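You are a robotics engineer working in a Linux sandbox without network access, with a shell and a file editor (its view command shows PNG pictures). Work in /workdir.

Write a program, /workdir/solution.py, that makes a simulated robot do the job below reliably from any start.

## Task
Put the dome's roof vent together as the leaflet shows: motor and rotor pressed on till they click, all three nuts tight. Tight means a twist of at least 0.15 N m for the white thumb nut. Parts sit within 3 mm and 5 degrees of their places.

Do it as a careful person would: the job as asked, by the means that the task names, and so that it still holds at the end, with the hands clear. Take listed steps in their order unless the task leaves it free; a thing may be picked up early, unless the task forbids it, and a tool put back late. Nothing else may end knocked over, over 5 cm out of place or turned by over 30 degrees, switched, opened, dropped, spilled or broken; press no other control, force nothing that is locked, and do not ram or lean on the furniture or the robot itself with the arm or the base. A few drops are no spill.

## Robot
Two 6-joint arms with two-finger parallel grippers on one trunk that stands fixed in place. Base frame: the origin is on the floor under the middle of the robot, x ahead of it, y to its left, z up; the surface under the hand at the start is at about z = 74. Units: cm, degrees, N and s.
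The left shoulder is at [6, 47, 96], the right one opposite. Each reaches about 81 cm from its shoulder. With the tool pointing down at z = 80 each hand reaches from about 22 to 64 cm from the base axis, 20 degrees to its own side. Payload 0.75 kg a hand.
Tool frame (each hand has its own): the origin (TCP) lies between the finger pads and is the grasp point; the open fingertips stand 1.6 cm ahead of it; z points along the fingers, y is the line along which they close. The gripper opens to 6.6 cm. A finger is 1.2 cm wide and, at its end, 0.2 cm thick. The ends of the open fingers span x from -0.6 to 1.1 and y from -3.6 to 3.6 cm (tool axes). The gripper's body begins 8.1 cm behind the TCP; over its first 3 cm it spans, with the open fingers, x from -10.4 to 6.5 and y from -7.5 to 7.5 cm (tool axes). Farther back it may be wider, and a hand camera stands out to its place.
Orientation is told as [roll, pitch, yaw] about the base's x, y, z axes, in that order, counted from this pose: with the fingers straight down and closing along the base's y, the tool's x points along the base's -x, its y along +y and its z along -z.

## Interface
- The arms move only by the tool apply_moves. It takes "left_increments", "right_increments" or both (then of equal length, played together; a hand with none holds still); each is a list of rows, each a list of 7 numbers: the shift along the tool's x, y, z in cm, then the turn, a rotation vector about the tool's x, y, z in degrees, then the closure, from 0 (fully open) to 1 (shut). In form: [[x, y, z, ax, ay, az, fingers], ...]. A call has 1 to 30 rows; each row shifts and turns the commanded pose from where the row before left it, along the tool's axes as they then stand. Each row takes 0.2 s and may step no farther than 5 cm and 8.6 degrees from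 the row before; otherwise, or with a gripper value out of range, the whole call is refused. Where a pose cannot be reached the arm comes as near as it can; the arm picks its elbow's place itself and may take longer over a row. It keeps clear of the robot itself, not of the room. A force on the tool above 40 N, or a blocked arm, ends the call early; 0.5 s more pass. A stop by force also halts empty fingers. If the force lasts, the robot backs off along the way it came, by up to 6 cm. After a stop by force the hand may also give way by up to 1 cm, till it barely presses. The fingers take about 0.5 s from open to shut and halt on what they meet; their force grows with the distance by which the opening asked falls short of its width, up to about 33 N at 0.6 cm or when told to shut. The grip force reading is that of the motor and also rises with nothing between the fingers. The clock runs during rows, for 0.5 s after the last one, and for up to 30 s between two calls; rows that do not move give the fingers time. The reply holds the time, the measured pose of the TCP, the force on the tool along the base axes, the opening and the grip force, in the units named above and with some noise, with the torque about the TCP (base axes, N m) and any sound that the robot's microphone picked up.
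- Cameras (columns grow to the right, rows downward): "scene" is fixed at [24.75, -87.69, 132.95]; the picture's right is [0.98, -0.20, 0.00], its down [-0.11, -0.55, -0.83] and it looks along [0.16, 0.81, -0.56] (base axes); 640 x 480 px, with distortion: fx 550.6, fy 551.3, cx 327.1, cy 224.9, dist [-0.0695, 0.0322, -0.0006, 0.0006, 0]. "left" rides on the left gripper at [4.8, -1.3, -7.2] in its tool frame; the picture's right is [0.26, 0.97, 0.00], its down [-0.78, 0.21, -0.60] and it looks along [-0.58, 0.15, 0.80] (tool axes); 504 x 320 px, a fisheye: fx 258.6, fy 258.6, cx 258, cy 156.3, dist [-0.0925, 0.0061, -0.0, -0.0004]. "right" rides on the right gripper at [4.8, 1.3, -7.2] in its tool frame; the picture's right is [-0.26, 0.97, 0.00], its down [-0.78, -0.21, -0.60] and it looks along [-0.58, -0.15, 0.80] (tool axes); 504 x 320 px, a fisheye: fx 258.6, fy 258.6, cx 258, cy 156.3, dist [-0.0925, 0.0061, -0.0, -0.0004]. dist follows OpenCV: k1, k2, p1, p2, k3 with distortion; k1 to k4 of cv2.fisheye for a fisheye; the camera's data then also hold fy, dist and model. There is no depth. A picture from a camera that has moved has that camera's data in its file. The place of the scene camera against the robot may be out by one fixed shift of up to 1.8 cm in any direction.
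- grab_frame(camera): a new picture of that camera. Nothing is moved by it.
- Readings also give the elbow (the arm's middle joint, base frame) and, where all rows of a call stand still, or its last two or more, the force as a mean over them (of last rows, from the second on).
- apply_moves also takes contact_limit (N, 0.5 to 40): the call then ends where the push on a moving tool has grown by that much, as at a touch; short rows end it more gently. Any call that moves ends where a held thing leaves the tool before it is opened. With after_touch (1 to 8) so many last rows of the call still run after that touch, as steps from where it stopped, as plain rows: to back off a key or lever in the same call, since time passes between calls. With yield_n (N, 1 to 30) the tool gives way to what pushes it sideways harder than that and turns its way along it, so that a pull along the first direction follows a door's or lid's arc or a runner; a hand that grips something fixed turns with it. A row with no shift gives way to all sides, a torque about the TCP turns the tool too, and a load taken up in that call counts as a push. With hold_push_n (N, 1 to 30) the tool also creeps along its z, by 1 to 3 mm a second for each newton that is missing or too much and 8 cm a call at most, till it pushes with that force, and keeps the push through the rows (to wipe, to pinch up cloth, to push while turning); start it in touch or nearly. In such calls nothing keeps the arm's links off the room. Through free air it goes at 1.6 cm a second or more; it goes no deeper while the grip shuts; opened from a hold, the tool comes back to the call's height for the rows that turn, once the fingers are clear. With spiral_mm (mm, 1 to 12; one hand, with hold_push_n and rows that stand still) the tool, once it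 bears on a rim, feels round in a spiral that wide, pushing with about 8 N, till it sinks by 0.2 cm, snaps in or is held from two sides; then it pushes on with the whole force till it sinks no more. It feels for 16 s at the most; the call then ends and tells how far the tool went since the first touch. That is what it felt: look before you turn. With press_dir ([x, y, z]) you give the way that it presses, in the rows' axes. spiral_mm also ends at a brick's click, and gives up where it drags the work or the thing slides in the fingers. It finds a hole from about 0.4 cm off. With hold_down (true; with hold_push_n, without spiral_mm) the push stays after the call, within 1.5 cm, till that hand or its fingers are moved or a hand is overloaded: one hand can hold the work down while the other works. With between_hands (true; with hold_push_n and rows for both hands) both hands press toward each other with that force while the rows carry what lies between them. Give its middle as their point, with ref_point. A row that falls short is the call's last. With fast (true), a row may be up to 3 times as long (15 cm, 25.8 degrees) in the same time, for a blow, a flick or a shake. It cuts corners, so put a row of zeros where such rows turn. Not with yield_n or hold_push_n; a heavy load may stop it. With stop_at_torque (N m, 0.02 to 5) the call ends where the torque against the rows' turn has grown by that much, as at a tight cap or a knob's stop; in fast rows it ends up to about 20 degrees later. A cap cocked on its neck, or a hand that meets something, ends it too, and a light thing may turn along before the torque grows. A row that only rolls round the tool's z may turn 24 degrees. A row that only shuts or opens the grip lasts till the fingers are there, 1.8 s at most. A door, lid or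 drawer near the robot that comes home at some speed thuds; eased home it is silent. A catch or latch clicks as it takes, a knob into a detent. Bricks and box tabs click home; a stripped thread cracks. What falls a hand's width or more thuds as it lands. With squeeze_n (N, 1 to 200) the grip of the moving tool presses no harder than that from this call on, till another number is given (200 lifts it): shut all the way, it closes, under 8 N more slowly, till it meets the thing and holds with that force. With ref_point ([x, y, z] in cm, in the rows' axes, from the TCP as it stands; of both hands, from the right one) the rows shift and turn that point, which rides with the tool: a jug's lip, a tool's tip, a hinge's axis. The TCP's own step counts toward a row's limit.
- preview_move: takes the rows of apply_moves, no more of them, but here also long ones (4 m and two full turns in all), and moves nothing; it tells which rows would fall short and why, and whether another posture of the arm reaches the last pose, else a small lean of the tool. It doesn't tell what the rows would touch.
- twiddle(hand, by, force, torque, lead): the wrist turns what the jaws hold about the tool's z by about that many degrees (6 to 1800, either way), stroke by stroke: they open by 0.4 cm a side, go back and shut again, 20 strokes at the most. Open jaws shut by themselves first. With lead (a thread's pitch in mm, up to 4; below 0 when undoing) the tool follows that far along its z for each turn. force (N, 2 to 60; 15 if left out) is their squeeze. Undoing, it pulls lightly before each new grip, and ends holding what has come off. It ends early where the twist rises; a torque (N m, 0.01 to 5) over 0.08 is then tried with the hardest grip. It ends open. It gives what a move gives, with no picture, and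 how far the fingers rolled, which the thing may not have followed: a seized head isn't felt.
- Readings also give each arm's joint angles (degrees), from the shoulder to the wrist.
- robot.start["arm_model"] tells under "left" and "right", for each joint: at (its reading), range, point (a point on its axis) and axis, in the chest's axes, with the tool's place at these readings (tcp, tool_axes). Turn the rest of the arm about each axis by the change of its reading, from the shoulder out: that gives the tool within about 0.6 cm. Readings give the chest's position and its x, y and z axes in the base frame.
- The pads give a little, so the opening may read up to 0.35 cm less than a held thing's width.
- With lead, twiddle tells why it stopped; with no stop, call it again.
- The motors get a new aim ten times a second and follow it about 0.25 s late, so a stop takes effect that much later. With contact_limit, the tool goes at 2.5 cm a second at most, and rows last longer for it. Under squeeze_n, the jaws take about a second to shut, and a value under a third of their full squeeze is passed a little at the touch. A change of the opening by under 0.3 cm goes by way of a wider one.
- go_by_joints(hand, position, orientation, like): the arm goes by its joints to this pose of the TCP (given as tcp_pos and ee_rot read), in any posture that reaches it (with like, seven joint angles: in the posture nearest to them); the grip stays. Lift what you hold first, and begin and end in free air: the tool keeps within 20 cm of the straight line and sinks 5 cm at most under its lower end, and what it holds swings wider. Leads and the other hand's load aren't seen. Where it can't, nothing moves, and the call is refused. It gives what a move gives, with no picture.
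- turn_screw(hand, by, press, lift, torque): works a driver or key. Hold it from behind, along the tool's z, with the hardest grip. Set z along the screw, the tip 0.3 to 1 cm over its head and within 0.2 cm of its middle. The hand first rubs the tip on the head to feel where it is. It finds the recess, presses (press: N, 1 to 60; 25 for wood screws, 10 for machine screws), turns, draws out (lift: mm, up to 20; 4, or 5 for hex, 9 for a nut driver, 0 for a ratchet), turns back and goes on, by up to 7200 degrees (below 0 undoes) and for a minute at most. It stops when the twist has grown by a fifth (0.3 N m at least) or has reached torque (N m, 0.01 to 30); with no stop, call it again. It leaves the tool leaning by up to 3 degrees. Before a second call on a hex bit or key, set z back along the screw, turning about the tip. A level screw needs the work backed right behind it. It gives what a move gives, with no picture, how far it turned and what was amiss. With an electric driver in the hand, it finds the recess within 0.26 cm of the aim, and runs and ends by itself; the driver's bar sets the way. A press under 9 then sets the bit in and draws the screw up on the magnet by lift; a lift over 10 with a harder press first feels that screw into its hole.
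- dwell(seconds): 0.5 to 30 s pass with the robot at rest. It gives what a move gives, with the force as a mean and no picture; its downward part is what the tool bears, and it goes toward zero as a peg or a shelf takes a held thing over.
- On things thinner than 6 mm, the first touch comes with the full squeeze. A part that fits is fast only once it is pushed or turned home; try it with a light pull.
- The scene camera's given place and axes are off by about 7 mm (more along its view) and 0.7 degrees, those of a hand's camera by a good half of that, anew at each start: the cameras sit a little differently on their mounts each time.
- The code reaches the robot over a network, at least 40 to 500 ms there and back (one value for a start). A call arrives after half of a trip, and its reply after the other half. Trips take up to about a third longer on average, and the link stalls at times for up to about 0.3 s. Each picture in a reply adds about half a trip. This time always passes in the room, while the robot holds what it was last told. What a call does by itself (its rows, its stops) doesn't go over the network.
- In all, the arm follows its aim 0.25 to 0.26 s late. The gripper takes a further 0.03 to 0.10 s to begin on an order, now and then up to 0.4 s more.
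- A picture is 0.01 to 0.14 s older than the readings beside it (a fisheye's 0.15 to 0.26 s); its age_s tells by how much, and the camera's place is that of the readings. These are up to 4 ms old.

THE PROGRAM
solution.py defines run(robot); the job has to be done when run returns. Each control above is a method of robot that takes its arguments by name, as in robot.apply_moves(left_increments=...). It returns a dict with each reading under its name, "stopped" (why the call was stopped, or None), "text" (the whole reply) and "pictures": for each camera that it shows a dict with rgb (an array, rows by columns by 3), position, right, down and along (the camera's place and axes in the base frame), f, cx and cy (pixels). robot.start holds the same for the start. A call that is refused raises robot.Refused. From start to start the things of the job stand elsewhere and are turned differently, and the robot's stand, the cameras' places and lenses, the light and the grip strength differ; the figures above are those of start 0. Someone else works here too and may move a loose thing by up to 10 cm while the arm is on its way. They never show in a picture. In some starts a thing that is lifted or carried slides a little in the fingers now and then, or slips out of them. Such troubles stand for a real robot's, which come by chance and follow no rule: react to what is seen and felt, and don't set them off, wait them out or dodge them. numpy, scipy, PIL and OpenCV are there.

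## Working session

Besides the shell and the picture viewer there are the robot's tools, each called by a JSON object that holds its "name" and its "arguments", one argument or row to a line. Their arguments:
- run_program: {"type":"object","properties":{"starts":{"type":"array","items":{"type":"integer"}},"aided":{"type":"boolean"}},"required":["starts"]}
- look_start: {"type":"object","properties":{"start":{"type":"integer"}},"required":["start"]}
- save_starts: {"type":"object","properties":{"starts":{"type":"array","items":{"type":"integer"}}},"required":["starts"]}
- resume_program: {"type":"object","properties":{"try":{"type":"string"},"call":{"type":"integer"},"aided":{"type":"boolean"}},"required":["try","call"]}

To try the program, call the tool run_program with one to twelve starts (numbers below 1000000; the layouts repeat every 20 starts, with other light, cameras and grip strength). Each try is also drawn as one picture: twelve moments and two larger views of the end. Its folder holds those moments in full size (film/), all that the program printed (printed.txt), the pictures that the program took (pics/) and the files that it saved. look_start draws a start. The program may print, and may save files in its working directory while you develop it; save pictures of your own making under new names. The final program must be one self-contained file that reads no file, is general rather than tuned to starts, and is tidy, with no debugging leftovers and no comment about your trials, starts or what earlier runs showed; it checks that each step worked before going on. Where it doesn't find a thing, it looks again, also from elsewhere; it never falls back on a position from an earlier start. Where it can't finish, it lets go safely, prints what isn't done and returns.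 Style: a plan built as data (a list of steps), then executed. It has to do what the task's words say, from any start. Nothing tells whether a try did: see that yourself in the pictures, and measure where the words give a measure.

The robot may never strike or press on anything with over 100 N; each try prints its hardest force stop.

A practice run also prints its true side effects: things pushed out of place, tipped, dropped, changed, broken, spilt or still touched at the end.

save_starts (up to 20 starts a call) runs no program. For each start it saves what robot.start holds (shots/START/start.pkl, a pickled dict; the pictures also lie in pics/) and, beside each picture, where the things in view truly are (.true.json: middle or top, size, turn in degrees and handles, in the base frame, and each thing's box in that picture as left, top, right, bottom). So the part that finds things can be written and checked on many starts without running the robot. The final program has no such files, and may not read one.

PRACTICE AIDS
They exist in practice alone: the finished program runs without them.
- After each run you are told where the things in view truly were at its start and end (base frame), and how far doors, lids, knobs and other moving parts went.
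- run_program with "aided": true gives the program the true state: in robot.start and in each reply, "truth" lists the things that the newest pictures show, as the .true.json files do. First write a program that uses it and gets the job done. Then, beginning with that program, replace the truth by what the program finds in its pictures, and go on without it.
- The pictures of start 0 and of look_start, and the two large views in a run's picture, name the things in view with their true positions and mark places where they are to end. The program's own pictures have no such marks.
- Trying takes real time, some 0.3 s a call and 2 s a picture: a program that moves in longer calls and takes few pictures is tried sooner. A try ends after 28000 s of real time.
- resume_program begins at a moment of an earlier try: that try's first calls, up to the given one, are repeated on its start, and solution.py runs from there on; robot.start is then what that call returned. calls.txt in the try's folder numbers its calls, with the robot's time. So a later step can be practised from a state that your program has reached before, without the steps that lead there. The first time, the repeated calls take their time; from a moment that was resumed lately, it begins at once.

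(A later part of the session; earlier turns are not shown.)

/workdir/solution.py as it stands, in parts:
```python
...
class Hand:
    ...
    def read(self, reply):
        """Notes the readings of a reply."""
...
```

```bash
cd /workdir && cat src/a_geometry.py src/e_hand.py
```

```text
from contextlib import suppress
from dataclasses import dataclass, replace

import cv2
import numpy as np
from scipy.spatial.transform import Rotation

UP = np.array([0.0, 0.0, 1.0])
FINGERS_DOWN = np.diag([-1.0, 1.0, -1.0])


# ---------------------------------------------------------------- geometry

def turn(vector):
    """Rotation matrix of a rotation vector in degrees."""
    return Rotation.from_rotvec(np.radians(np.asarray(vector, float))).as_matrix()


def turn_of(matrix):
    """Rotation vector, in degrees, of a rotation matrix."""
    return Rotation.from_matrix(matrix[:3, :3]).as_rotvec(degrees=True)


def pose(position=(0, 0, 0), rotation=None):
    result = np.eye(4)
    result[:3, 3] = position
    if rotation is not None:
        result[:3, :3] = rotation
    return result


def inverse(frame):
    return pose(-frame[:3, :3].T @ frame[:3, 3], frame[:3, :3].T)


def apply(frame, points):
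    return np.asarray(points, float) @ frame[:3, :3].T + frame[:3, 3]


def norm(vectors):
    return np.linalg.norm(vectors, axis=-1)


def unit(vectors):
    return vectors / np.maximum(norm(vectors), 1e-9)[..., None]


def wrap(angle, period=360.0):
    return (angle + period / 2) % period - period / 2


def bearing(vector):
    return float(np.degrees(np.arctan2(vector[1], vector[0])))


def heading(angle):
    return np.array([np.cos(np.radians(angle)), np.sin(np.radians(angle)), 0.0])


def swing(source, target):
    """The shortest rotation that takes one unit vector to another."""
    axis = np.cross(source, target)
    return turn(unit(axis) * np.degrees(np.arctan2(norm(axis), source @ target)))


def lean_of(frame):
    """Angle between a frame's z axis and the z axis it is given in."""
    return float(np.degrees(np.arccos(np.clip(frame[2, 2], -1, 1))))


def apart(frame, other):
    """Distance between two frames as seen from above."""
    return float(norm(frame[:2, 3] - other[:2, 3]))


def gap(target, frame):
    """Shift (cm) and turn (degrees) from a frame to a target, along the base's axes."""
    return np.concatenate([target[:3, 3] - frame[:3, 3], turn_of(target[:3, :3] @ frame[:3, :3].T)])


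def shifted(frame, shift, spin=(0, 0, 0)):
    """The frame moved along, and turned about, the base's axes."""
    return pose(frame[:3, 3] + shift, turn(spin) @ frame[:3, :3])


def between(frame, target, step, angle):
    """Poses on the straight way to a target, at most step cm and angle degrees apart."""
    way = gap(target, frame)
    count = int(max(norm(way[:3]) / step, norm(way[3:]) / angle)) + 1
    return [shifted(frame, *np.split(way * index / count, 2)) for index in range(1, count + 1)]


def upright(frame):
    """The frame turned by the least angle that makes its z axis point up."""
    return pose(frame[:3, 3], swing(frame[:3, 2], UP) @ frame[:3, :3])


def hand_axes(yaw, tilt=0.0):
    """Tool axes with the fingers down, raised by tilt towards the direction yaw."""
    return turn([0, 0, yaw]) @ turn([0, -tilt, 0]) @ FINGERS_DOWN


# ---------------------------------------------------------------- the hands

FULL_WIDTH = 6.6
FINGER_TIP = 1.6
FROM_TIPS = pose([-0.37, 0, -FINGER_TIP])  # the tool as seen from the middle of the fingertips
WRIST_LENGTH = 20.0
ARM_REACH = 58.0
STIFFNESS = 15.0  # N for each cm by which the tool is told to go below what it rests on
USUAL_LAG = np.array([[-0.2, -1.7, -0.45, -0.3, -0.35, -0.3], [0.2, 0.2, 0.55, 0.3, 0.3, 0.3]])
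FINGER_HULLS = [  # x, distance outward from the pad, z
    [(-0.12, 0, 1.6), (0.86, 0, 1.6), (0.86, 0.22, 1.6), (-1.3, 0.32, -1.7), (1.51, 0.32, -1.7), (1.51, 1.65, -1.7)],
    [(-1.3, 0.32, -1.7), (1.51, 0.32, -1.7), (1.51, 1.65, -1.7), (-2.3, 0.6, -4.4), (2.05, 0.6, -4.4), (2.05, 2.8, -4.4)],
    [(-2.3, 0.6, -4.4), (2.5, 0.65, -4.4), (2.52, 2.8, -4.25), (3.0, 0.7, -5.3), (3.0, 2.9, -5.3),
     (-2.9, 0.6, -7.0), (2.0, 0.6, -7.5), (2.0, 4.0, -7.0), (-2.9, 4.0, -7.0)],
]
GRIPPER_BODY = [(x, y, -8.1) for x in (-10.4, -6, 6.5) for y in (-2.5, 2.5)] + [(x, y, -8.1) for x in (-3, 3) for y in (-7.5, 7.5)]


class Trouble(Exception):
    """Something did not go as it should have."""


def fingers_shape(width):
    shape = Shape()
    for side in (1, -1):
        back_root, back_tip, tip_back, tip_front, front_tip, front_root = (
            (x, side * (width / 2 + y), z) for x, y, z in (
                (-2.2, 0.57, -4.17), (-0.18, 0.012, 1.43), (0.1, 0, FINGER_TIP), (0.7, 0, FINGER_TIP),
                (0.89, 0.29, 1.43), (1.505, 1.64, -1.67)))
        shape.line(back_root, back_tip, side, 16).line(tip_back, tip_front, side, 6).line(front_tip, front_root, side, 16)
    return shape


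def finger_hulls(width):
    """The corners, in the tool's frame, of the convex pieces of both fingers."""
    return [(np.array(hull) + [0, width / 2, 0]) * [1, side, 1] for hull in FINGER_HULLS for side in (1, -1)]


class Arm:
    """The kinematics of one arm."""

    def __init__(self, model, chest):
        self.live = [index for index, (low, high) in enumerate(model["range"]) if high > low]
        self.rest = np.array(model["at"])[self.live]
        self.points = apply(chest, np.array(model["point"])[self.live])
        self.axes = unit(np.array(model["axis"])[self.live] @ chest[:3, :3].T)
        self.home = chest @ pose(model["tcp"], Rotation.from_matrix(np.array(model["tool_axes"]).T).as_matrix())
        self.shoulder = self.points[1]

    def forward(self, joints):
        """The tool's pose and its change per degree of each joint."""
        frame, axes, points = np.eye(4), [], []
        rotations = Rotation.from_rotvec(self.axes * np.radians(joints - self.rest)[:, None]).as_matrix()
        for axis, point, rotation in zip(self.axes, self.points, rotations):
            axes.append(frame[:3, :3] @ axis)
            points.append(apply(frame, point))
            frame = frame @ pose(point - rotation @ point, rotation)
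        frame = frame @ self.home
        return frame, np.hstack([np.radians(np.cross(axes, frame[:3, 3] - np.array(points))), axes]).T

    def solve(self, target, joints):
        for _ in range(60):
            frame, jacobian = self.forward(joints)
            step = np.linalg.solve(jacobian.T @ jacobian + 1e-5 * np.eye(6), jacobian.T @ gap(target, frame))
            joints = joints + step * min(1, 10 / max(np.abs(step).max(), 1e-9))
            if np.abs(step).max() < 1e-3:
                break
        return joints


class Hand:
    """One arm with its gripper and camera.

    Its joints truly stand at their readings plus `bias`, and friction leaves each behind its
    command by `lag[0]` when it turns one way and by `lag[1]` the other way. Both are learnt on the go.
    `load` is the part in its fingers and `grasp` the pose of that part in the tool's frame;
    `caught` tells that the load is held by something else as well, and `adrift` that the commanded
    pose is known only roughly, as it is after a stop. `pair` lists both hands.
    """

    def __init__(self, robot, side, pair):
        start = robot.start
        self.robot, self.side, self.pair = robot, side, pair
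        pair.append(self)
        self.arm = Arm(start["arm_model"][side], pose(start["chest position"], np.array(start["chest axes"]).T))
        self.bias, self.bias_spread = np.zeros(6), np.diag([0.5, 1.0, 1.0, 2.0, 2.0, 0.5]) ** 2
        self.lag, self.adrift = USUAL_LAG, False
        self.load, self.grasp, self.caught, self.clicks = None, np.eye(4), False, 0
        self.read(start)
        self.command = self.arm.forward(self.joints)[0]
        self.opening = self.width
        picture = Picture(start["pictures"][side])
        self.mount = self.given_mount = inverse(self.command) @ picture.camera
        self.calibrated = self.calibrate(picture)

    def read(self, reply):
        """Notes the readings of a reply."""
        axes = Rotation.from_euler("xyz", reply[self.side + "_ee_rot"], degrees=True).as_matrix() @ FINGERS_DOWN
        self.angles = list(reply[self.side + "_joint angles"])
        self.joints = self.arm.solve(pose(reply[self.side + "_tcp_pos"], axes), np.array(self.angles)[self.arm.live])
        self.width = reply[self.side + "_width"]
        self.force = np.array(reply[self.side + "_ft_force"])
        self.twist = -float(np.array(reply[self.side + "_torque"]) @ axes[:, 2])

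    @property
    def tool(self):
        return self.arm.forward(self.joints + self.bias)[0]

    def facing(self, place):
        """The direction in which the arm points when it reaches for a place."""
        return bearing(place[:3, 3] - self.arm.shoulder)

    def overreach(self, tool):
        """By how much a pose, or one a little above it, lies beyond the arm's easy reach."""
        wrist = apply(tool, [0, 0, -WRIST_LENGTH]) - self.arm.shoulder
        return max(norm(wrist) - ARM_REACH, norm(wrist + 6 * UP) - ARM_REACH, 16 - norm(wrist))

    def reaches(self, tool):
        return self.overreach(tool) < 0

    def bulk(self, width):
        """Points, in the tool's frame, that bound the gripper and its load from below."""
        points = [GRIPPER_BODY, *finger_hulls(width)]
        if self.load:
            points.append(apply(self.grasp, [self.load.radius * heading(angle) for angle in range(0, 360, 20)]))
        return np.concatenate(points)

    # seeing

    def look(self):
        """A new picture from the hand's camera, with the fingers masked."""
        picture = Picture(self.call("grab_frame", camera=self.side)["pictures"][self.side])
        self.joints = self.arm.solve(picture.camera @ inverse(self.given_mount), self.joints)
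        if not self.calibrated and not self.load:
            self.calibrated = self.calibrate(picture)
        picture.camera = self.tool @ self.mount
        self.mask_fingers(picture)
        return picture

    def mask_fingers(self, picture):
        mask = np.zeros_like(picture.usable)
        for corners in finger_hulls(self.width):
            points = corners + np.linspace(0, 1, 5)[:, None, None, None] * (corners[:, None] - corners)
            pixels = picture.project(apply(inverse(self.mount), points.reshape(-1, 3)))
            cv2.fillConvexPoly(mask, cv2.convexHull(np.round(pixels).astype(np.int32)), 1)
        picture.usable[cv2.dilate(mask, np.ones((7, 7), np.uint8)) > 0] = 0

    def calibrate(self, picture):
        """Finds how the camera sits on its mount from the outlines of the empty fingers."""
        sight = Sight(picture, fingers_shape(self.width), self.mount)
        starts = [sweep(sight, pose(depth * self.mount[:3, 2]), 24) for depth in np.arange(-1.2, 1.3, 0.3)]
        fits = [Fit([sight], start, [0.4, 0.4, 0.4, 0.3, 0.3, 0.3], expected=np.eye(4))
                for _, start in sorted(starts, key=lambda found: -found[0])[:3]]
        best = max(fits, key=lambda fit: fit.score)
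        if best.score > 0.75:
            self.mount = inverse(best.place) @ self.mount
        return best.score > 0.75

    def level(self, place):
        """Corrects the bias so that a thing seen at place stands flat on the table; gives its new pose."""
        tool, jacobian = self.arm.forward(self.joints + self.bias)
        jacobian[:3] += np.radians(np.cross(jacobian[3:].T, place[:3, 3] - tool[:3, 3])).T
        miss = np.append(TABLE - place[2, 3], gap(upright(place), place)[3:5])
        slopes, spread = jacobian[2:5], self.bias_spread + np.diag([0, 0.1, 0.15, 0.4, 0.4, 0]) ** 2
        gain = spread @ slopes.T @ np.linalg.inv(slopes @ spread @ slopes.T + np.diag([0.1, 0.3, 0.3]) ** 2)
        self.bias, self.bias_spread = self.bias + gain @ miss, spread - gain @ slopes @ spread
        return self.tool @ inverse(tool) @ place

    # moving

    def call(self, control, **arguments):
        """Runs one of the robot's controls and notes what it read and heard; a stop relaxes both arms."""
        reply = getattr(self.robot, control)(**arguments)
        heard = str(reply.get("heard"))
        self.clicks += ("snap" in heard or "click" in heard) - ("pop" in heard)
        for hand in self.pair:
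            if hand.side + "_tcp_pos" in reply:
                hand.read(reply)
            if reply.get("stopped"):
                hand.command, hand.adrift = hand.arm.forward(hand.joints)[0], True
        return reply

    def anchor(self):
        """Gives the arm its commanded pose outright, so that this is known exactly again."""
        position = self.command[:3, 3].tolist()
        orientation = Rotation.from_matrix(self.command[:3, :3] @ FINGERS_DOWN).as_euler("xyz", degrees=True).tolist()
        with suppress(self.robot.Refused):
            reply = self.call("go_by_joints", hand=self.side, position=position, orientation=orientation, like=self.angles)
            self.adrift = bool(reply["stopped"])

    def play(self, steps, **options):
        """Plays steps of the tool as rows; gives the reason if they were cut short."""
        closure = float(np.clip(1 - self.opening / FULL_WIDTH, 0, 1))
        rows = [np.round([*step[:3, 3], *turn_of(step), closure], 5).tolist() for step in steps]
        for first in range(0, len(rows), 30):
            try:
                reply = self.call("apply_moves", **{self.side + "_increments": rows[first:first + 30]}, **options)
            except self.robot.Refused as refusal:
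                reply = {"stopped": str(refusal)}
            reason = reply["stopped"] or next((key for key in reply if "out of reach" in key), None)
            if reason:
                self.command, self.adrift = self.arm.forward(self.joints)[0], True
                return reason
        return None

    def send(self, commands, **options):
        """Takes the commanded pose through a list of poses."""
        steps = [inverse(before) @ after for before, after in zip([self.command] + commands, commands)]
        self.command = commands[-1]
        reason = self.play(steps, **options)
        if self.load and (self.width < 0.4 * self.load.width or "left the tool" in str(reason)):
            lost, self.load = self.load, None
            raise Trouble(f"the {lost.name} left the fingers")
        if "left the tool" in str(reason):
            self.send(between(self.command, commands[0], 4.8, 8.4) + commands[1:])
        elif reason:
            raise Trouble(f"the {self.side} hand was stopped ({reason})")

    def follow(self, path, free=True):
        """Takes the joints along a path, commanding each ahead of its friction."""
        commands = [self.command]
        for before, after in zip([self.joints] + path, path):
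            forward = np.clip((after - before) * len(path) / 0.1 + 0.5, 0, 1)
            command = self.arm.forward(after + self.lag[0] + forward * (self.lag[1] - self.lag[0]))[0]
            commands += between(commands[-1], command, 4.8, 8.4)
        self.send(commands[1:])
        if free and self.force[2] > 22:
            raise Trouble(f"the {self.side} hand came down on something")
        if free:
            short = np.clip(path[-1] - self.joints, -1, 1)
            learnt = self.lag + short * (0.1 + 0.2 * np.array([1 - forward, forward]))
            self.lag = np.sort(np.clip(learnt, USUAL_LAG - 1.5, USUAL_LAG + 1.5), 0)

    def move(self, *targets, step=3.5, free=True):
        """Goes in straight lines through the targets, at step cm a row."""
        frames, path = [self.tool], [self.joints]
        for target in targets:
            frames += between(frames[-1], target, step, 7.5)
        for frame in frames[1:]:
            path.append(self.arm.solve(frame, path[-1] + self.bias) - self.bias)
        self.follow(path[1:], free)

    def miss(self, target):
        """How far the tool is from a pose, as the shift and turn of its load."""
        point = pose(self.grasp[:3, 3] if self.load else FINGER_TIP * UP)
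        return gap(target @ point, self.tool @ point)

    def trim(self, target, rise=0.0, free=True):
        """Takes up a small sideways miss with the wrist, which sticks less, while the arm only rises or sinks."""
        joints = self.arm.solve(shifted(self.tool, rise * UP), self.joints + self.bias)
        weights = np.array([1, 1, 0.1])
        slopes, miss = self.arm.forward(joints)[1][[0, 1, 5], 3:] * weights[:, None], self.miss(target)[[0, 1, 5]] * weights
        wrist = np.append(np.zeros(3), np.linalg.solve(slopes.T @ slopes + 0.002 * np.eye(3), 0.9 * slopes.T @ miss))
        self.follow(list(np.linspace(self.joints, joints - self.bias, int(abs(rise) / 0.2) + 2)[1:] + wrist), free)

    def settle(self, target, within, height=0.15):
        """Goes to a pose, and again until the readings agree with it."""
        for _ in range(6):
            miss = self.miss(target)
            if abs(miss[2]) > height or norm(miss[:2]) > max(0.3, within) or norm(miss[3:]) > 1.2:
                self.move(target, step=1.5)
            elif norm(miss[:2]) > within:
                self.trim(target)
            else:
                return

    def bear(self, force):
        """Pushes down with about this force."""
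        self.move(shifted(self.tool, -force / STIFFNESS * UP), step=0.25, free=False)

    def roll(self, angle, rate=23.5, **options):
        """Rolls the tool about the axis of its load, or its own; tells whether it got all the way."""
        pivot = np.append(self.grasp[:2, 3], 0) if self.load else np.zeros(3)
        count = int(abs(angle) / min(rate, max(13 / max(norm(pivot), 0.1), 8.4))) + 1
        self.command = self.command @ pose(pivot, turn([0, 0, angle])) @ pose(-pivot)
        return not self.play([pose(rotation=turn([0, 0, angle / count]))] * count, ref_point=pivot.tolist(), **options)

    def grip(self, width):
        """Opens or shuts the fingers to a width."""
        self.opening, self.load, self.caught = width, None, False
        self.send([self.command])
```

```bash
cd /workdir && cat src/b_picture.py src/c_fit.py
```

```text
# ---------------------------------------------------------------- pictures

class Picture:
    """One picture with its lens, its camera's pose and a mask of usable pixels."""

    def __init__(self, data):
        self.rgb = np.asarray(data["rgb"]).astype(np.float32)
        self.smooth, self.blurred = (cv2.GaussianBlur(self.rgb, (0, 0), width) for width in (0.6, 1.2))
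        self.focal = np.array([data["f"], data.get("fy", data["f"])], float)
        self.middle = np.array([data["cx"], data["cy"]], float)
        self.dist = np.array(data.get("dist", np.zeros(5)), float)
        self.fisheye = data.get("model") == "fisheye"
        axes = np.column_stack([data["right"], data["down"], data["along"]])
        self.camera = pose(data["position"], Rotation.from_matrix(axes).as_matrix())
        rows, columns = np.indices(self.rgb.shape[:2])
        self.usable = np.ones(rows.shape, np.uint8)
        if self.fisheye:
            self.usable[np.hypot(columns - self.middle[0], rows - self.middle[1]) > 0.985 * self.focal[0]] = 0

    def project(self, points):
        """Pixels of points given in the camera's frame."""
        flat, depth, k = points[..., :2], points[..., 2], self.dist
        if self.fisheye:
            radius = np.maximum(norm(flat), 1e-9)
            angle = np.minimum(np.arctan2(radius, depth), 1.6)
            a2 = angle ** 2
            bent = flat * (angle * (1 + a2 * (k[0] + a2 * (k[1] + a2 * (k[2] + a2 * k[3])))) / radius)[..., None]
        else:
            flat = flat / np.maximum(depth, 1e-3)[..., None]
            x, y = flat[..., 0], flat[..., 1]
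            r2 = x * x + y * y
            gain = 1 + r2 * (k[0] + r2 * (k[1] + r2 * k[4]))
            bent = np.stack([x * gain + 2 * k[2] * x * y + k[3] * (r2 + 2 * x * x),
                             y * gain + 2 * k[3] * x * y + k[2] * (r2 + 2 * y * y)], -1)
        return bent * self.focal + self.middle

    def ray(self, pixel):
        """Unit vector, in the camera's frame, through a pixel."""
        matrix = np.array([[self.focal[0], 0, self.middle[0]], [0, self.focal[1], self.middle[1]], [0, 0, 1]])
        undistort = cv2.fisheye.undistortPoints if self.fisheye else cv2.undistortPoints
        flat = undistort(np.array(pixel, float).reshape(1, 1, 2), matrix, self.dist)
        return unit(np.append(flat.ravel(), 1.0))

    def shows(self, pixels):
        return sample(self.usable, pixels, cv2.INTER_NEAREST, cv2.BORDER_CONSTANT) > 0


def sample(image, pixels, mode=cv2.INTER_LINEAR, border=cv2.BORDER_REPLICATE):
    """Values of an image at an array of pixels."""
    flat = pixels.reshape(-1, 2).astype(np.float32)
    padded = np.zeros((len(flat) // 1024 + 1, 1024, 2), np.float32)
    padded.reshape(-1, 2)[:len(flat)] = flat
    values = cv2.remap(image, padded, None, mode, borderMode=border)
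    return values.reshape((-1,) + image.shape[2:])[:len(flat)].reshape(pixels.shape[:-1] + image.shape[2:])


# ---------------------------------------------------------------- outlines and their fit to pictures

class Shape:
    """The edges of a part made of upright round pieces, and the solids that hide them.

    An edge's shade is +1 where it is lighter on its left (inside, for a ring), -1 where
    it is darker there and 0 where that depends on the light.
    """

    def __init__(self):
        self.edges, self.solids = [], []

    def ring(self, radius, z, shade=0, side=0, at=(0, 0), count=48, name="", foot=False):
        """A level circle; side +1 keeps the half that faces the camera, -1 the other. A foot shows whole from below."""
        angles = (np.arange(count) + 0.5) * 2 * np.pi / count
        outward = np.column_stack([np.cos(angles), np.sin(angles), np.zeros(count)])
        points = outward * radius + [at[0], at[1], z]
        tangents = np.cross(UP, outward)

        def trace(eye):
            facing, from_below = np.sum(outward * (eye - points), 1), eye[2] < z
            return points, -tangents if from_below else tangents, (facing * side >= 0) | (foot and from_below)
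        self.edges.append((trace, shade, name))
        return self

    def wall(self, radius, low, high, shade=0, at=(0, 0), count=5, name=""):
        """The two upright borders of a cylinder."""
        heights = np.tile(np.linspace(low, high, count), 2)
        hands = np.repeat([1.0, -1.0], count)

        def trace(eye):
            towards = eye[:2] - at[:2]
            angles = np.arctan2(towards[1], towards[0]) + hands * np.arccos(radius / max(norm(towards), radius))
            points = np.column_stack([at[0] + radius * np.cos(angles), at[1] + radius * np.sin(angles), heights])
            return points, hands[:, None] * UP, np.full(2 * count, norm(towards) > radius + 0.15 * (eye[2] - high))
        self.edges.append((trace, shade, name))
        return self

    def line(self, start, end, shade=0, count=5, name=""):
        start, end = np.array(start, float), np.array(end, float)
        points = start + ((np.arange(count) + 0.5) / count)[:, None] * (end - start)
        tangents = np.tile(unit(end - start), (count, 1))
        self.edges.append((lambda eye: (points, tangents, np.ones(count, bool)), shade, name))
        return self

    def solid(self, inner, outer, low, high, at=(0, 0)):
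        self.solids.append((np.array(at[:2], float), inner, outer, low, high))
        return self

    def carrying(self, other, at):
        """A new shape: this one with another standing at a point of it."""
        def placed(trace):
            def moved(eye):
                points, tangents, shown = trace(eye - at)
                return points + at, tangents, shown
            return moved
        both = Shape()
        both.edges = self.edges + [(placed(trace), shade, name) for trace, shade, name in other.edges]
        both.solids = self.solids + [(middle + at[:2], inner, outer, low + at[2], high + at[2])
                                     for middle, inner, outer, low, high in other.solids]
        return both

    def touches(self, points, margin):
        """Which points lie in the solids, these grown by margin."""
        inside = np.zeros(len(points), bool)
        for at, inner, outer, low, high in self.solids:
            out, z = norm(points[:, :2] - at), points[:, 2]
            inside |= np.max([inner - out, out - outer, low - z, z - high], 0) < margin
        return inside

    def hides(self, points, eye, margin=-0.04):
        """Which points lie behind the solids, these grown by margin."""
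        hidden = np.zeros(len(points), bool)
        way = eye - points
        rise = np.where(np.abs(way[:, 2]) < 1e-6, 1e-6, way[:, 2])
        for at, inner, outer, low, high in self.solids:
            ends = np.sort([(low - margin - points[:, 2]) / rise, (high + margin - points[:, 2]) / rise], 0).clip(0, 1)
            offset = points[:, :2] - at
            closest = (-np.sum(offset * way[:, :2], 1) / np.maximum(np.sum(way[:, :2] ** 2, 1), 1e-9)).clip(*ends)
            least, first, last = (norm(offset + way[:, :2] * part[:, None]) for part in (closest, *ends))
            hidden |= (ends[1] > ends[0]) & (least < outer + margin) & (np.maximum(first, last) > inner - margin)
        return hidden

    def outline(self, eye):
        """Points, tangents, shades, names and visibility of the edges as seen from eye."""
        traces = [trace(eye) for trace, _, _ in self.edges]
        points, tangents, shown = (np.concatenate(column) for column in zip(*traces))
        sizes = [len(trace[0]) for trace in traces]
        shades = np.repeat([edge[1] for edge in self.edges], sizes)
        names = np.repeat([edge[2] for edge in self.edges], sizes)
        return points, tangents, shades, names, shown & ~self.hides(points, eye)


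class Sight:
    """A shape in one picture; poses are given in a frame in which the camera stands at `camera`."""

    def __init__(self, picture, shape, camera=None, covers=()):
        self.picture, self.shape, self.covers = picture, shape, covers
        self.camera = picture.camera if camera is None else camera

    def trace(self, place):
        """The visible edge points of the shape standing at place."""
        to_camera = inverse(self.camera) @ place
        eye = inverse(to_camera)[:3, 3]
        points, tangents, shades, names, shown = self.shape.outline(eye)
        for shape, other in self.covers:
            across = inverse(other) @ place
            shown &= ~shape.hides(apply(across, points), apply(across, eye), 0.12)
        pixels = self.picture.project(apply(to_camera, points))
        along = unit(self.picture.project(apply(to_camera, points + 0.01 * tangents)) - pixels)
        keep = np.flatnonzero(shown & self.picture.shows(pixels))
        left = np.column_stack([along[:, 1], -along[:, 0]])
        return Trace(to_camera, keep, points[keep], pixels[keep], left[keep], shades[keep], names[keep])

    def match(self, trace, reach):
        """For each traced point, the offset in pixels of the likeliest edge within reach, and its weight."""
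        steps = np.arange(-reach - 1, reach + 1.01, 0.5)
        spots = trace.pixels[:, None] + steps[:, None] * trace.left[:, None]
        along = trace.left[:, None, ::-1] * [1, -1]
        values = sum(sample(self.picture.smooth, spots + shift * along) for shift in (-1.0, 0.0, 1.0)) / 3
        slope = values[:, 2:] - values[:, :-2]
        size = edge_size(slope, trace.shades[:, None]) * self.picture.shows(spots[:, 1:-1])
        before, here, after = size[:, :-2], size[:, 1:-1], size[:, 2:]
        contrast = here / (values[:, 2:-2].mean(2) + 25) * ((here >= before) & (here > after))
        best = np.argmax(np.sqrt(contrast) * np.exp(-0.5 * (steps[2:-2] / (0.7 * reach)) ** 2), 1)
        rows = np.arange(len(best))
        a, b, c = before[rows, best], here[rows, best], after[rows, best]
        offsets = steps[2:-2][best] + np.clip(0.25 * (c - a) / np.maximum(2 * b - a - c, 1e-6), -0.25, 0.25)
        return offsets, np.clip((contrast[rows, best] - 0.015) / 0.06, 0, 1)


class Trace:
    def __init__(self, to_camera, index, points, pixels, left, shades, names):
        self.to_camera, self.index, self.points, self.pixels = to_camera, index, points, pixels
        self.left, self.shades, self.names = left, shades, names


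def edge_size(slope, shades):
    """Size of a colour slope, or zero where it runs against the expected shade."""
    return np.sqrt(np.mean(slope ** 2, -1)) * (slope.mean(-1) * shades >= 0)


class Fit:
    """The pose at which shapes' edges lie on those of their pictures.

    spread holds the pose's likely error around `expected` (cm along and degrees about its own
    axes). score is the share of the visible edge points that were found.
    """

    def __init__(self, sights, start, spread, reaches=(6, 4, 3, 2, 2), expected=None):
        self.place = start
        expected = start if expected is None else expected
        stiffness = 1 / np.asarray(spread, float) ** 2
        for reach in reaches:
            slopes, offsets, weights, _ = self.measure(sights, reach)
            drift = inverse(expected) @ self.place
            drift = np.concatenate([drift[:3, 3], turn_of(drift)])
            step = np.zeros(6)
            for width in np.array([0.8, 0.5, 0.35, 0.3]) * reach:
                trust = weights / (1 + ((offsets - slopes @ step) / width) ** 2) ** 2
                normal = slopes.T @ (slopes * trust[:, None]) + np.diag(stiffness)
                step = np.linalg.solve(normal, slopes.T @ (trust * offsets) - stiffness * drift)
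            self.place = self.place @ pose(step[:3], turn(step[3:]))
        _, offsets, weights, self.names = self.measure(sights, 3)
        self.found = np.minimum(2 * weights, 1) * np.exp(-0.5 * (offsets / 0.9) ** 2)
        self.count = len(offsets)
        self.score = float(self.found.sum() / max(self.count, 15))
        self.error = np.sqrt(np.diag(np.linalg.inv(normal)))

    def measure(self, sights, reach):
        columns = []
        for sight in sights:
            trace = sight.trace(self.place)
            moves = [np.broadcast_to(axis, trace.points.shape) for axis in np.eye(3)]
            moves += [np.radians(np.cross(axis, trace.points)) for axis in np.eye(3)]
            moved = sight.picture.project(apply(trace.to_camera, trace.points + 0.01 * np.array(moves)))
            slopes = np.sum((moved - trace.pixels) * trace.left, 2).T / 0.01
            columns.append((slopes, *sight.match(trace, reach), trace.names))
        return [np.concatenate(column) for column in zip(*columns)]

    def share(self, name):
        """Share of the visible points of the named edges that were found."""
        chosen = self.names == name
        return float(self.found[chosen].sum() / max(chosen.sum(), 3))


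def sweep(sight, place, reach):
    """Slides the outline over the picture by up to reach pixels; gives the best score and pose."""
    trace = sight.trace(place)
    if len(trace.points) < 8:
        return 0.0, place
    thin = slice(None, None, len(trace.points) // 160 + 1)
    steps = np.arange(-reach, reach + 0.1, 2.0)
    shifts = np.stack(np.meshgrid(steps, steps), -1).reshape(-1, 2)
    spots = trace.pixels[thin] + shifts[:, None]
    ahead, behind = (sample(sight.picture.blurred, spots + way * trace.left[thin]) for way in (1.5, -1.5))
    contrast = edge_size(ahead - behind, trace.shades[thin]) / ((ahead + behind).mean(2) / 2 + 25)
    shown = sight.picture.shows(spots)
    scores = np.sum(np.minimum(contrast / 0.2, 1) * shown, 1) / np.maximum(shown.sum(1), 0.8 * shown.shape[1])
    best = np.argmax(scores)
    middle = trace.pixels.mean(0)
    slide = swing(sight.picture.ray(middle), sight.picture.ray(middle + shifts[best]))
    centre = apply(trace.to_camera, trace.points.mean(0))
    return float(scores[best]), pose(sight.camera[:3, :3] @ (slide @ centre - centre)) @ place
```

```bash
cd /workdir && sed -n 300,392p src/f_job.py
```

```text
            self.site = shifted(self.site, way)
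            self.find_vent()
        raise Trouble("the housing stands out of reach")

    # fitting

    def see_vent(self, picture, *hiding, pivot=np.zeros(3)):
        """Measures the vent in a picture of the right camera; hiding gives parts, with their poses, that cover some of it."""
        sight = Sight(picture, self.vent, covers=[(part.cover, place) for part, place in hiding])
        fit = self.fit_vent(sight, [1, 1, 0.5, 1, 1, 4], 24, pivot)
        if fit.score < (0.62 if self.topped else 0.42):
            raise Trouble("the housing was not seen where it had stood")
        self.site = self.right.level(fit.place)
        picture.camera = self.right.tool @ self.right.mount

    def gauge(self):
        """Looks at the held part and the vent together; gives the part's pose in the vent's frame."""
        hand = self.right
        picture = hand.look()
        held = self.check_load(hand, picture)
        if hand.load is HOOD:
            sits = self.side_view(inverse(self.site) @ held)
            if sits is None:
                raise Trouble("the hood and the housing were not both seen from the side")
            self.site = held @ inverse(sits)
        else:
            self.see_vent(picture, (hand.load, held))
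        return inverse(self.site) @ hand.tool @ hand.grasp

    def stand_by(self):
        """Brings the left camera to where it sees under the hood, which hides the studs from the right one."""
        hand, yaw = self.left, self.left.facing(self.site)
        beside = (pose(self.site[:3, 3] + 10 * UP - back * heading(yaw - 10), hand_axes(yaw - 15, 25)) for back in range(15, 40))
        target = next(filter(hand.reaches, beside))
        if apart(hand.tool, target) > 3:
            hand.opening, self.site_from_left = FULL_WIDTH, upright(self.site)
            self.travel(hand, target)

    def side_view(self, guess):
        """The hood's pose in the vent's frame as the left camera sees it."""
        picture, spread, reaches = self.left.look(), [1.5, 1.5, 1.5, 3, 3, 6], (10, 7, 5, 3, 2, 2)
        hood = track(Sight(picture, HOOD.shape), self.site_from_left @ guess, spread, 40, reaches, 24)
        below = Sight(picture, WITH_SCREEN, covers=[(HOOD.shape, hood.place)])
        vent = best(track(below, start, spread, 24, tries=4) for start in (self.site_from_left, hood.place @ inverse(guess)))
        if hood.score < HOOD.least or vent.score < 0.5:
            return None
        self.site_from_left = self.left.level(vent.place)
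        return inverse(vent.place) @ hood.place

    def over(self, spot, z, yaw):
        """The right tool's pose that has its load at height z over a spot of the vent, the hand turned to about yaw."""
        hand = self.right
        tool = self.holding_at(hand, apply(self.site, spot + z * UP), yaw)
        if hand.load is HOOD:
            thirds = round(bearing((inverse(self.site) @ tool @ hand.grasp)[:3, 0]) / 120)
            return self.site @ pose(z * UP, turn([0, 0, 120 * thirds])) @ inverse(hand.grasp)
        if hand.load is NUT:
            return pose(apply(self.site, spot + z * UP), hand_axes(yaw)) @ pose(-hand.grasp[:3, 3])
        return tool

    def insert(self, spot, yaw, depth):
        """Lowers the held part till it is in by depth; where it lands on an edge, lifts it and aims anew."""
        hand, part = self.right, self.right.load
        self.gauge()
        hand.settle(self.over(spot, part.entry + 1.2, yaw), 0.2, 0.3)
        for attempt in range(8):
            aim = spot + 0.05 * np.sqrt(max(attempt - 1, 0)) * heading(137 * attempt)
            for within in (0.1, 0.1, 0.14):
                miss = self.gauge()[:3, 3] - aim - (part.entry + 0.4) * UP
                if norm(miss[:2]) < within and abs(miss[2]) < 0.25:
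                    break
                hand.settle(self.over(aim, part.entry + 0.4, yaw), 0.07)
            target = self.over(aim, part.entry - depth - 0.25, yaw)
            hand.trim(target, hand.miss(target)[2], free=False)
            sits = self.gauge()
            if sits[2, 3] < part.entry - 0.5 * depth and norm(sits[:2, 3] - spot[:2]) < 0.25:
                hand.caught = True
                return
            hand.move(self.over(spot, part.entry + 1.0, yaw), step=1)
        raise Trouble(f"the {part.name} did not go in")

    def between_studs(self):
        """The right hand's yaw at which its fingers open between the studs."""
        facing = self.right.facing(self.site)
        return facing + wrap(bearing(self.site[:3, 0]) + 30 - facing, 120)

    def sits(self, part):
        """Looks for a part on the middle of the vent; gives its pose in the vent's frame, or None."""
        if part is HOOD:
            self.stand_by()
            return self.side_view(pose(HOOD.seat * UP))
        hand, yaw = self.right, self.between_studs()
        hand.opening = FULL_WIDTH
```

```bash
cd /workdir && cat dev/spy.py dev/drop.py dev/opt_drop.py dev/ed.py dev/build.py dev/c.sh; ls dev
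```

```text
import pickle, sys, time, traceback, os
np.set_printoptions(precision=2, suppress=True, linewidth=250)
LOG = []; ABORT = True; SPY = [None]; MAXTROUBLE = 99
def desc(T): return 'None' if T is None else '%s y%.1f t%s' % (T[:3, 3], bearing(T[:3, 0]), np.degrees(T[:2, 2]).round(1))
class Spy:
    def __init__(self, robot):
        self._r = robot; self.Refused = robot.Refused; self.start = dict(robot.start); self.n = 0
        self.truth = robot.start.get('truth'); self.t = 0
        self.f = open('moves.txt', 'w'); SPY[0] = self
    def __getattr__(self, name):
        if name.startswith('__'): raise AttributeError(name)
        def call(**k):
            r = getattr(self._r, name)(**k); self.n += 1
            self.truth = r.get('truth', self.truth); self.t = r.get('t', self.t)
            if name != 'grab_frame' and 't' in r:
                s = 'left' if 'left_increments' in k or k.get('hand') == 'left' else 'right'
                extra = {a: b for a, b in r.items() if not a.startswith(('left_', 'right_', 'chest', 'stopped in', 'stops so far', 'left joints', 'right joints')) and a not in ('t', 'text', 'pictures', 'truth') and b is not None}
                st = [f.name for f in traceback.extract_stack() if f.name not in ('call', 'play', 'send', 'follow', 'wrapper')][-3:]
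                print(self.n, r['t'], '/'.join(st), s[0], *['%s=%s' % (a[-4:], len(b) if 'incr' in a else np.round(b, 2)) for a, b in k.items() if name != 'go_by_joints' and not isinstance(b, str)], r[s + '_tcp_pos'], r[s + '_ee_rot'], 'F', r[s + '_ft_force'], 'T', r[s + '_torque'], 'w', r[s + '_width'], r[s + '_gripper_force'], extra or '', file=self.f, flush=True)
                if extra: print('   !', self.n, r['t'], name, extra)
                if ABORT and any(w in str(extra) for w in ('other arm', 'leant', 'blocked')): raise RuntimeError('abort')
            elif r.get('heard'): print('   !', self.n, name, r['heard'])
            return r
        return call
    def true(self, word):
        return [t for t in self.truth or [] if word in t['name']]
    def tell(self, *words):
        return ' | '.join('%s %s y%g t%g' % (t['name'].split()[-1], t['centre'], t['yaw'], t['tilt']) for w in words for t in self.true(w))
_look = Hand.look
def look(self):
    p = _look(self)
    LOG.append(dict(n=self.robot.n, side=self.side, rgb=p.rgb.astype(np.uint8), camera=p.camera.copy(), mount=self.mount.copy(), width=self.width, truth=self.robot.truth,
                    load=self.load and self.load.name, grasp=self.grasp.copy(), site=JOB[0].site, site_left=JOB[0].site_from_left, wanted=[w.name for w in JOB[0].wanted], turned=dict(JOB[0].turned),
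                    lens=(p.focal, p.middle, p.dist), where=[f.name for f in traceback.extract_stack() if f.name != 'wrapper'][-7:-1]))
    return p
Hand.look = look
JOB = [None]; JL = []
_call = Hand.call
def call(self, control, **k):
    r = _call(self, control, **k)
    if control == 'apply_moves' and not self.adrift:
        jac = self.arm.forward(self.joints)[1]
        tau = np.degrees(jac[:3]).T @ np.array(r[self.side + '_ft_force']) / 100 + jac[3:].T @ np.array(r[self.side + '_torque'])
        JL.append((self.side, self.robot.n, self.arm.solve(self.command, self.joints) - self.joints, tau, self.joints, self.force))
    return r
Hand.call = call
_track = track
def track(sight, guess, *a, **k):
    f = _track(sight, guess, *a, **k); SC.append('%.2f/%d' % (f.score, f.count)); return f
_recognise = recognise
def recognise(*a, **k):
    f = _recognise(*a, **k)
    if f.score > .5: SC.append('r%.2f' % f.score)
    return f
SC = []
def short(x):
    if isinstance(x, Part): return x.name
    if isinstance(x, Hand): return x.side
    if isinstance(x, np.ndarray): return desc(x) if x.shape == (4, 4) else str(x)
    if isinstance(x, (list, tuple)): return '[' + ', '.join(map(short, x)) + ']'
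    if isinstance(x, float): return '%.2f' % x
    return str(x) if isinstance(x, (int, str, bool, np.bool_)) else ''
def watch(name, before=False):
    fn = getattr(Job, name, None)
    if not fn: return
    def wrapper(self, *a, **k):
        spy = SPY[0]
        if before: print('>', spy.n, spy.t, name, *map(short, a)); return fn(self, *a, **k)
        SC.clear(); r = 'RAISED'
        try:
            r = fn(self, *a, **k); return r
        finally:
            R = self.right; w = R.load.name if R.load else next((x.name for x in a if isinstance(x, Part)), 'nut')
            tr = ' | '.join('%s y%g t%g' % (t['centre'], t['yaw'], t['tilt']) for t in spy.true(w) + spy.true('housing') if 'nut' not in t['name'] or min(norm(t['centre'][:2] - h.tool[:2, 3]) for h in (R, self.left)) < 4)
            print('  ', spy.n, name, short(r), ' '.join(SC) if name != 'notice' else ' '.join('%s%s' % (k.name[0], p[:2, 3].round(1)) for k, p in self.loose), 'G %s %s' % (R.grasp[:3, 3], np.degrees(R.grasp[:2, 2]).round(1)) if R.load else '', 'TRUE ' + tr if tr and name != 'notice' else '', 'b%s' % R.bias[1:5].round(1) if name == 'overlook' else 'L%.0f R%.0f z%.2f tw%.2f %.0f' % (self.left.force[2], R.force[2], R.tool[2, 3] - TABLE - NUT.seat - FINGER_TIP, R.twist, self.turned[a[0]]) if name in ('stroke', 'wring') else '')
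    setattr(Job, name, wrapper)
for _n in ('gauge', 'overlook', 'notice', 'sits', 'stroke', 'take', 'see_nut', 'wring'): watch(_n)
for _n in ('take', 'put_down', 'insert', 'press_home', 'hold_down', 'recover', 'stand_by', 'let_go', 'set_upright', 'place_vent'): watch(_n, True)
PARTS = {p.name: p for p in (HOUSING, MOTOR, ROTOR, SCREEN, HOOD, NUT)}
SHAPES = [HOUSING.shape, WITH_MOTOR, WITH_ROTOR, WITH_SCREEN, WITH_HOOD]
class Pk(pickle.Pickler):
    def persistent_id(self, o):
        if isinstance(o, Part): return o.name
        if isinstance(o, Shape): return SHAPES.index(o) if o in SHAPES else 4
class Upk(pickle.Unpickler):
    def persistent_load(self, i): return PARTS[i] if isinstance(i, str) else SHAPES[i]
def checkpoint(job, tag):
    d = {k: v for k, v in job.__dict__.items() if k not in ('left', 'right')}
    for h in (job.left, job.right): d[h.side] = {k: v for k, v in h.__dict__.items() if k not in ('robot', 'arm', 'pair')}
    d['n'] = SPY[0].n; d['model'] = SPY[0].start['arm_model']
    with open('ck%s.pkl' % tag, 'wb') as f: Pk(f).dump(d)
    print('CHECK', tag, SPY[0].n, 't', SPY[0].t, 'real %.0f' % (time.time() - T0), 'lag', job.right.lag.ravel().round(1))
RESUME = None; T0 = time.time(); LAST = 99
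_init = Job.__init__
def init(self, robot):
    _init(self, robot); JOB[0] = self
    print([(h.calibrated, h.mount[:3, 3]) for h in (self.right, self.left)])
    if RESUME:
        d = Upk(open('/workdir/runs/%s/ck%d.pkl' % RESUME, 'rb')).load()
        for h in (self.left, self.right): h.__dict__.update(d.pop(h.side))
        robot.n = d.pop('n') + 3; d.pop('model'); self.__dict__.update(d)
        for k in self.tight: self.vent = self.vent.carrying(NUT.shape, STUDS[k] + NUT.seat * UP)
Job.__init__ = init
_carry = carry_out
def carry_out(job, name, *a):
    i = [s[0] for s in PLAN].index(name)
    if RESUME and i < RESUME[1] or i > LAST: return True
    checkpoint(job, i); print('==', name)
    return _carry(job, name, *a)
def spied(main):
    def run(robot):
        spy = Spy(robot)
        if RESUME:
            spy.start = dict(robot.dwell(seconds=0.5))
            spy.start['arm_model'] = Upk(open('/workdir/runs/%s/ck%d.pkl' % RESUME, 'rb')).load()['model']
            spy.start['pictures'] = {c: robot.grab_frame(camera=c)['pictures'][c] for c in ('left', 'right')}
        out = sys.stdout; sys.stdout = open('out.txt', 'w', buffering=1)
        try:
            main(spy)
        except Exception:
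            traceback.print_exc(file=sys.stdout)
        finally:
            sys.stdout = out
            for r in LOG: r['png'] = cv2.imencode('.png', r.pop('rgb'))[1]
            pickle.dump(JL, open('joints.pkl', 'wb')); pickle.dump(LOG, open('log.pkl', 'wb'))
            print(''.join([l[:130].rstrip() + "\n" for l in open('out.txt') if l[0].isalpha() and not l.startswith(('CHECK', 'Traceback'))][-2:]), 'real %.0f cpu %.0f' % (time.time() - T0, time.process_time()))
    return run
run = spied(run)

DROPS = {'motor': 1, 'rotor': 1, 'screen': 1, 'hood': 1, 'nut': 3}; SEED = 0; LATE = 0.3
_play = Hand.play; RNG = [None]
def play(self, steps, **options):
    spy = SPY[0]
    if RNG[0] is None:
        key = int(abs(spy._r.start['left_tcp_pos'][0] * 100)); RNG[0] = np.random.default_rng(key + SEED)
        if callable(DROPS): globals()['DROPS'] = DROPS(RNG[0])
    st = [f.name for f in traceback.extract_stack()]
    if self.load and DROPS.get(self.load.name) and 'travel' in st and 'put_down' not in st and len(steps) > 5:
        DROPS[self.load.name] -= 1
        k = int(RNG[0].uniform(LATE, 1) * len(steps)) - 1
        rows = [np.round([*s[:3, 3], *turn_of(s), 1.0 if i < k else max(1 - (self.width + 1.2) / FULL_WIDTH, 0)], 5).tolist() for i, s in enumerate(steps[:k + 2])]
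        self.call('apply_moves', **{self.side + '_increments': rows})
        spy.dwell(seconds=1.5); spy.grab_frame(camera='scene')
        print('DROP', self.load.name, spy.n, '%d/%d' % (k, len(steps)), ' | '.join('%s t%g' % (t['centre'], t['tilt']) for t in spy.true(self.load.name)))
        self.command, self.adrift = self.arm.forward(self.joints)[0], True
        return 'the held thing left the tool'
    return _play(self, steps, **options)
Hand.play = play
ATTEMPTS = 9
DROPS = lambda rng: {['motor', 'rotor', 'screen', 'hood', 'nut', 'nut'][rng.integers(6)]: 7}
_seek = Job.seek; _sits = Job.sits
def extra_views(self):
    self.make_room_for(self.right); self.right.opening = FULL_WIDTH
    for aside, back, up in ((0, 6, 12), (60, 6, 12), (-60, 6, 12), (0, 14, 12)):
        yaw = self.right.facing(self.site)
        self.travel(self.right, pose(self.site[:3, 3] + up * UP - back * heading(yaw + aside), hand_axes(yaw + aside))); self.right.look()
    raise RuntimeError('end')
def seek(self, part):
    try: return _seek(self, part)
    except Trouble: extra_views(self)
Job.seek = seek
LAST = 5
P='/workdir/src/d_parts.py';H='/workdir/src/e_hand.py';J='/workdir/src/f_job.py';F='/workdir/src/c_fit.py';S='/workdir/dev/spy.py'
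def sub(f,a,b):
    s=open(f).read(); assert s.count(a)==1,(f,a,s.count(a)); open(f,'w').write(s.replace(a,b))
def between(f,a,b,new):
    s=open(f).read(); i=s.index(a); j=s.index(b,i); open(f,'w').write(s[:i]+new+s[j:])
import sys,glob
parts=sorted(glob.glob('/workdir/src/*.py'))+['/workdir/dev/'+a for a in sys.argv[1:]]
open('/workdir/solution.py','w').write(''.join(open(f).read() for f in parts).rstrip()+'\n')
import py_compile;py_compile.compile('/workdir/solution.py',cfile='/tmp/x.pyc',doraise=True)
#!/bin/bash
# c.sh run from to [width] [exclude]
sed -n "/$2/,/$3/p" /workdir/runs/$1/out.txt | grep -Ev "${5:-notice|^CHECK|let_go}" | sed -E 's/( r?[0-9]\.[0-9]{2}(\/[0-9]+)?){14,}/ MANY/; s/, / /g; s/  */ /g; s/\[ /[/g; s/ lag .*//; s/; the commanded.*//' | cut -c1-${4:-170}
all.py
base0.py
build.py
c.sh
common.py
data.py
dims.pkl
dims.py
drop.py
ed.py
g1.py
hplaces.pkl
mk.py
mk2.py
mont.py
mv.py
n.py
o.sh
opt.py
opt_drop.py
show.py
spy.py
src_v1
src_v2
src_v3
src_v4
src_v5
t1.py
t10.py
t11.py
t12.py
t13.py
t14.py
t15.py
t16.py
t17.py
t18.py
t19.py
t2.py
t20.py
t21.py
t22.py
t23.py
t24.py
t25.py
t26.py
t27.py
t28.py
t29.py
t3.py
t30.py
t31.py
t32.py
t33.py
t34.py
t35.py
t36.py
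t37.py
t38.py
t4.py
t5.py
t6.py
t7.py
t8.py
t9.py
v.py
x1.py
x10.py
x11.py
x12.py
x13.py
x14.py
x2.py
x20.py
x21.py
x3.py
x4.py
x5.py
x6.py
x7.py
x8.py
x9.py
xlib.py
```

```bash
cd /workdir && cp -r src dev/src_v6_wip && python3 - <<'E'
s=open('runs/042_start149/solution.py').read()
i=s.index('\nimport pickle, sys, time')
open('solution.py','w').write(s[:i].rstrip()+'\n')
E
cat dev/src_v5/*.py | diff - solution.py; tail -12 solution.py; wc solution.py; cp solution.py dev/clean_042.py
```

```text
540a541,546
> def shows_shaft(sight, place):
>     """Whether a dark shaft stands out from the top of a motor supposed to be at a place."""
>     shaft = np.concatenate([tinges(sight, place, 0.1, z) for z in np.linspace(MOTOR_TOP, SHAFT_TOP, 4)[:-1]])
>     return np.max((tinges(sight, place, 1.05, MOTOR_TOP).mean(0) - shaft) @ LIGHT) > 0.25
> 
> 
1257c1263,1264
<         if fit.score < 0.5:
---
>         least = 0.4 if part is MOTOR else 0.5
>         if fit.score < least:
1259c1266,1267
<         return inverse(self.site) @ fit.place if fit.score > 0.5 else None
---
>         there = fit.score > least and (part is not MOTOR or shows_shaft(sight, fit.place))
>         return inverse(self.site) @ fit.place if there else None
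            print(f"{name}: {trouble}")
    return False


def run(robot):
    job = Job(robot)
    for index, step in enumerate(PLAN):
        if not carry_out(job, *step):
            print("Not done: " + "; ".join(name for name, _, _ in PLAN[index:]))
            carry_out(job, *PLAN[-1])
            return
    print("The vent is put together.")
 1567  9241 77073 solution.py
```

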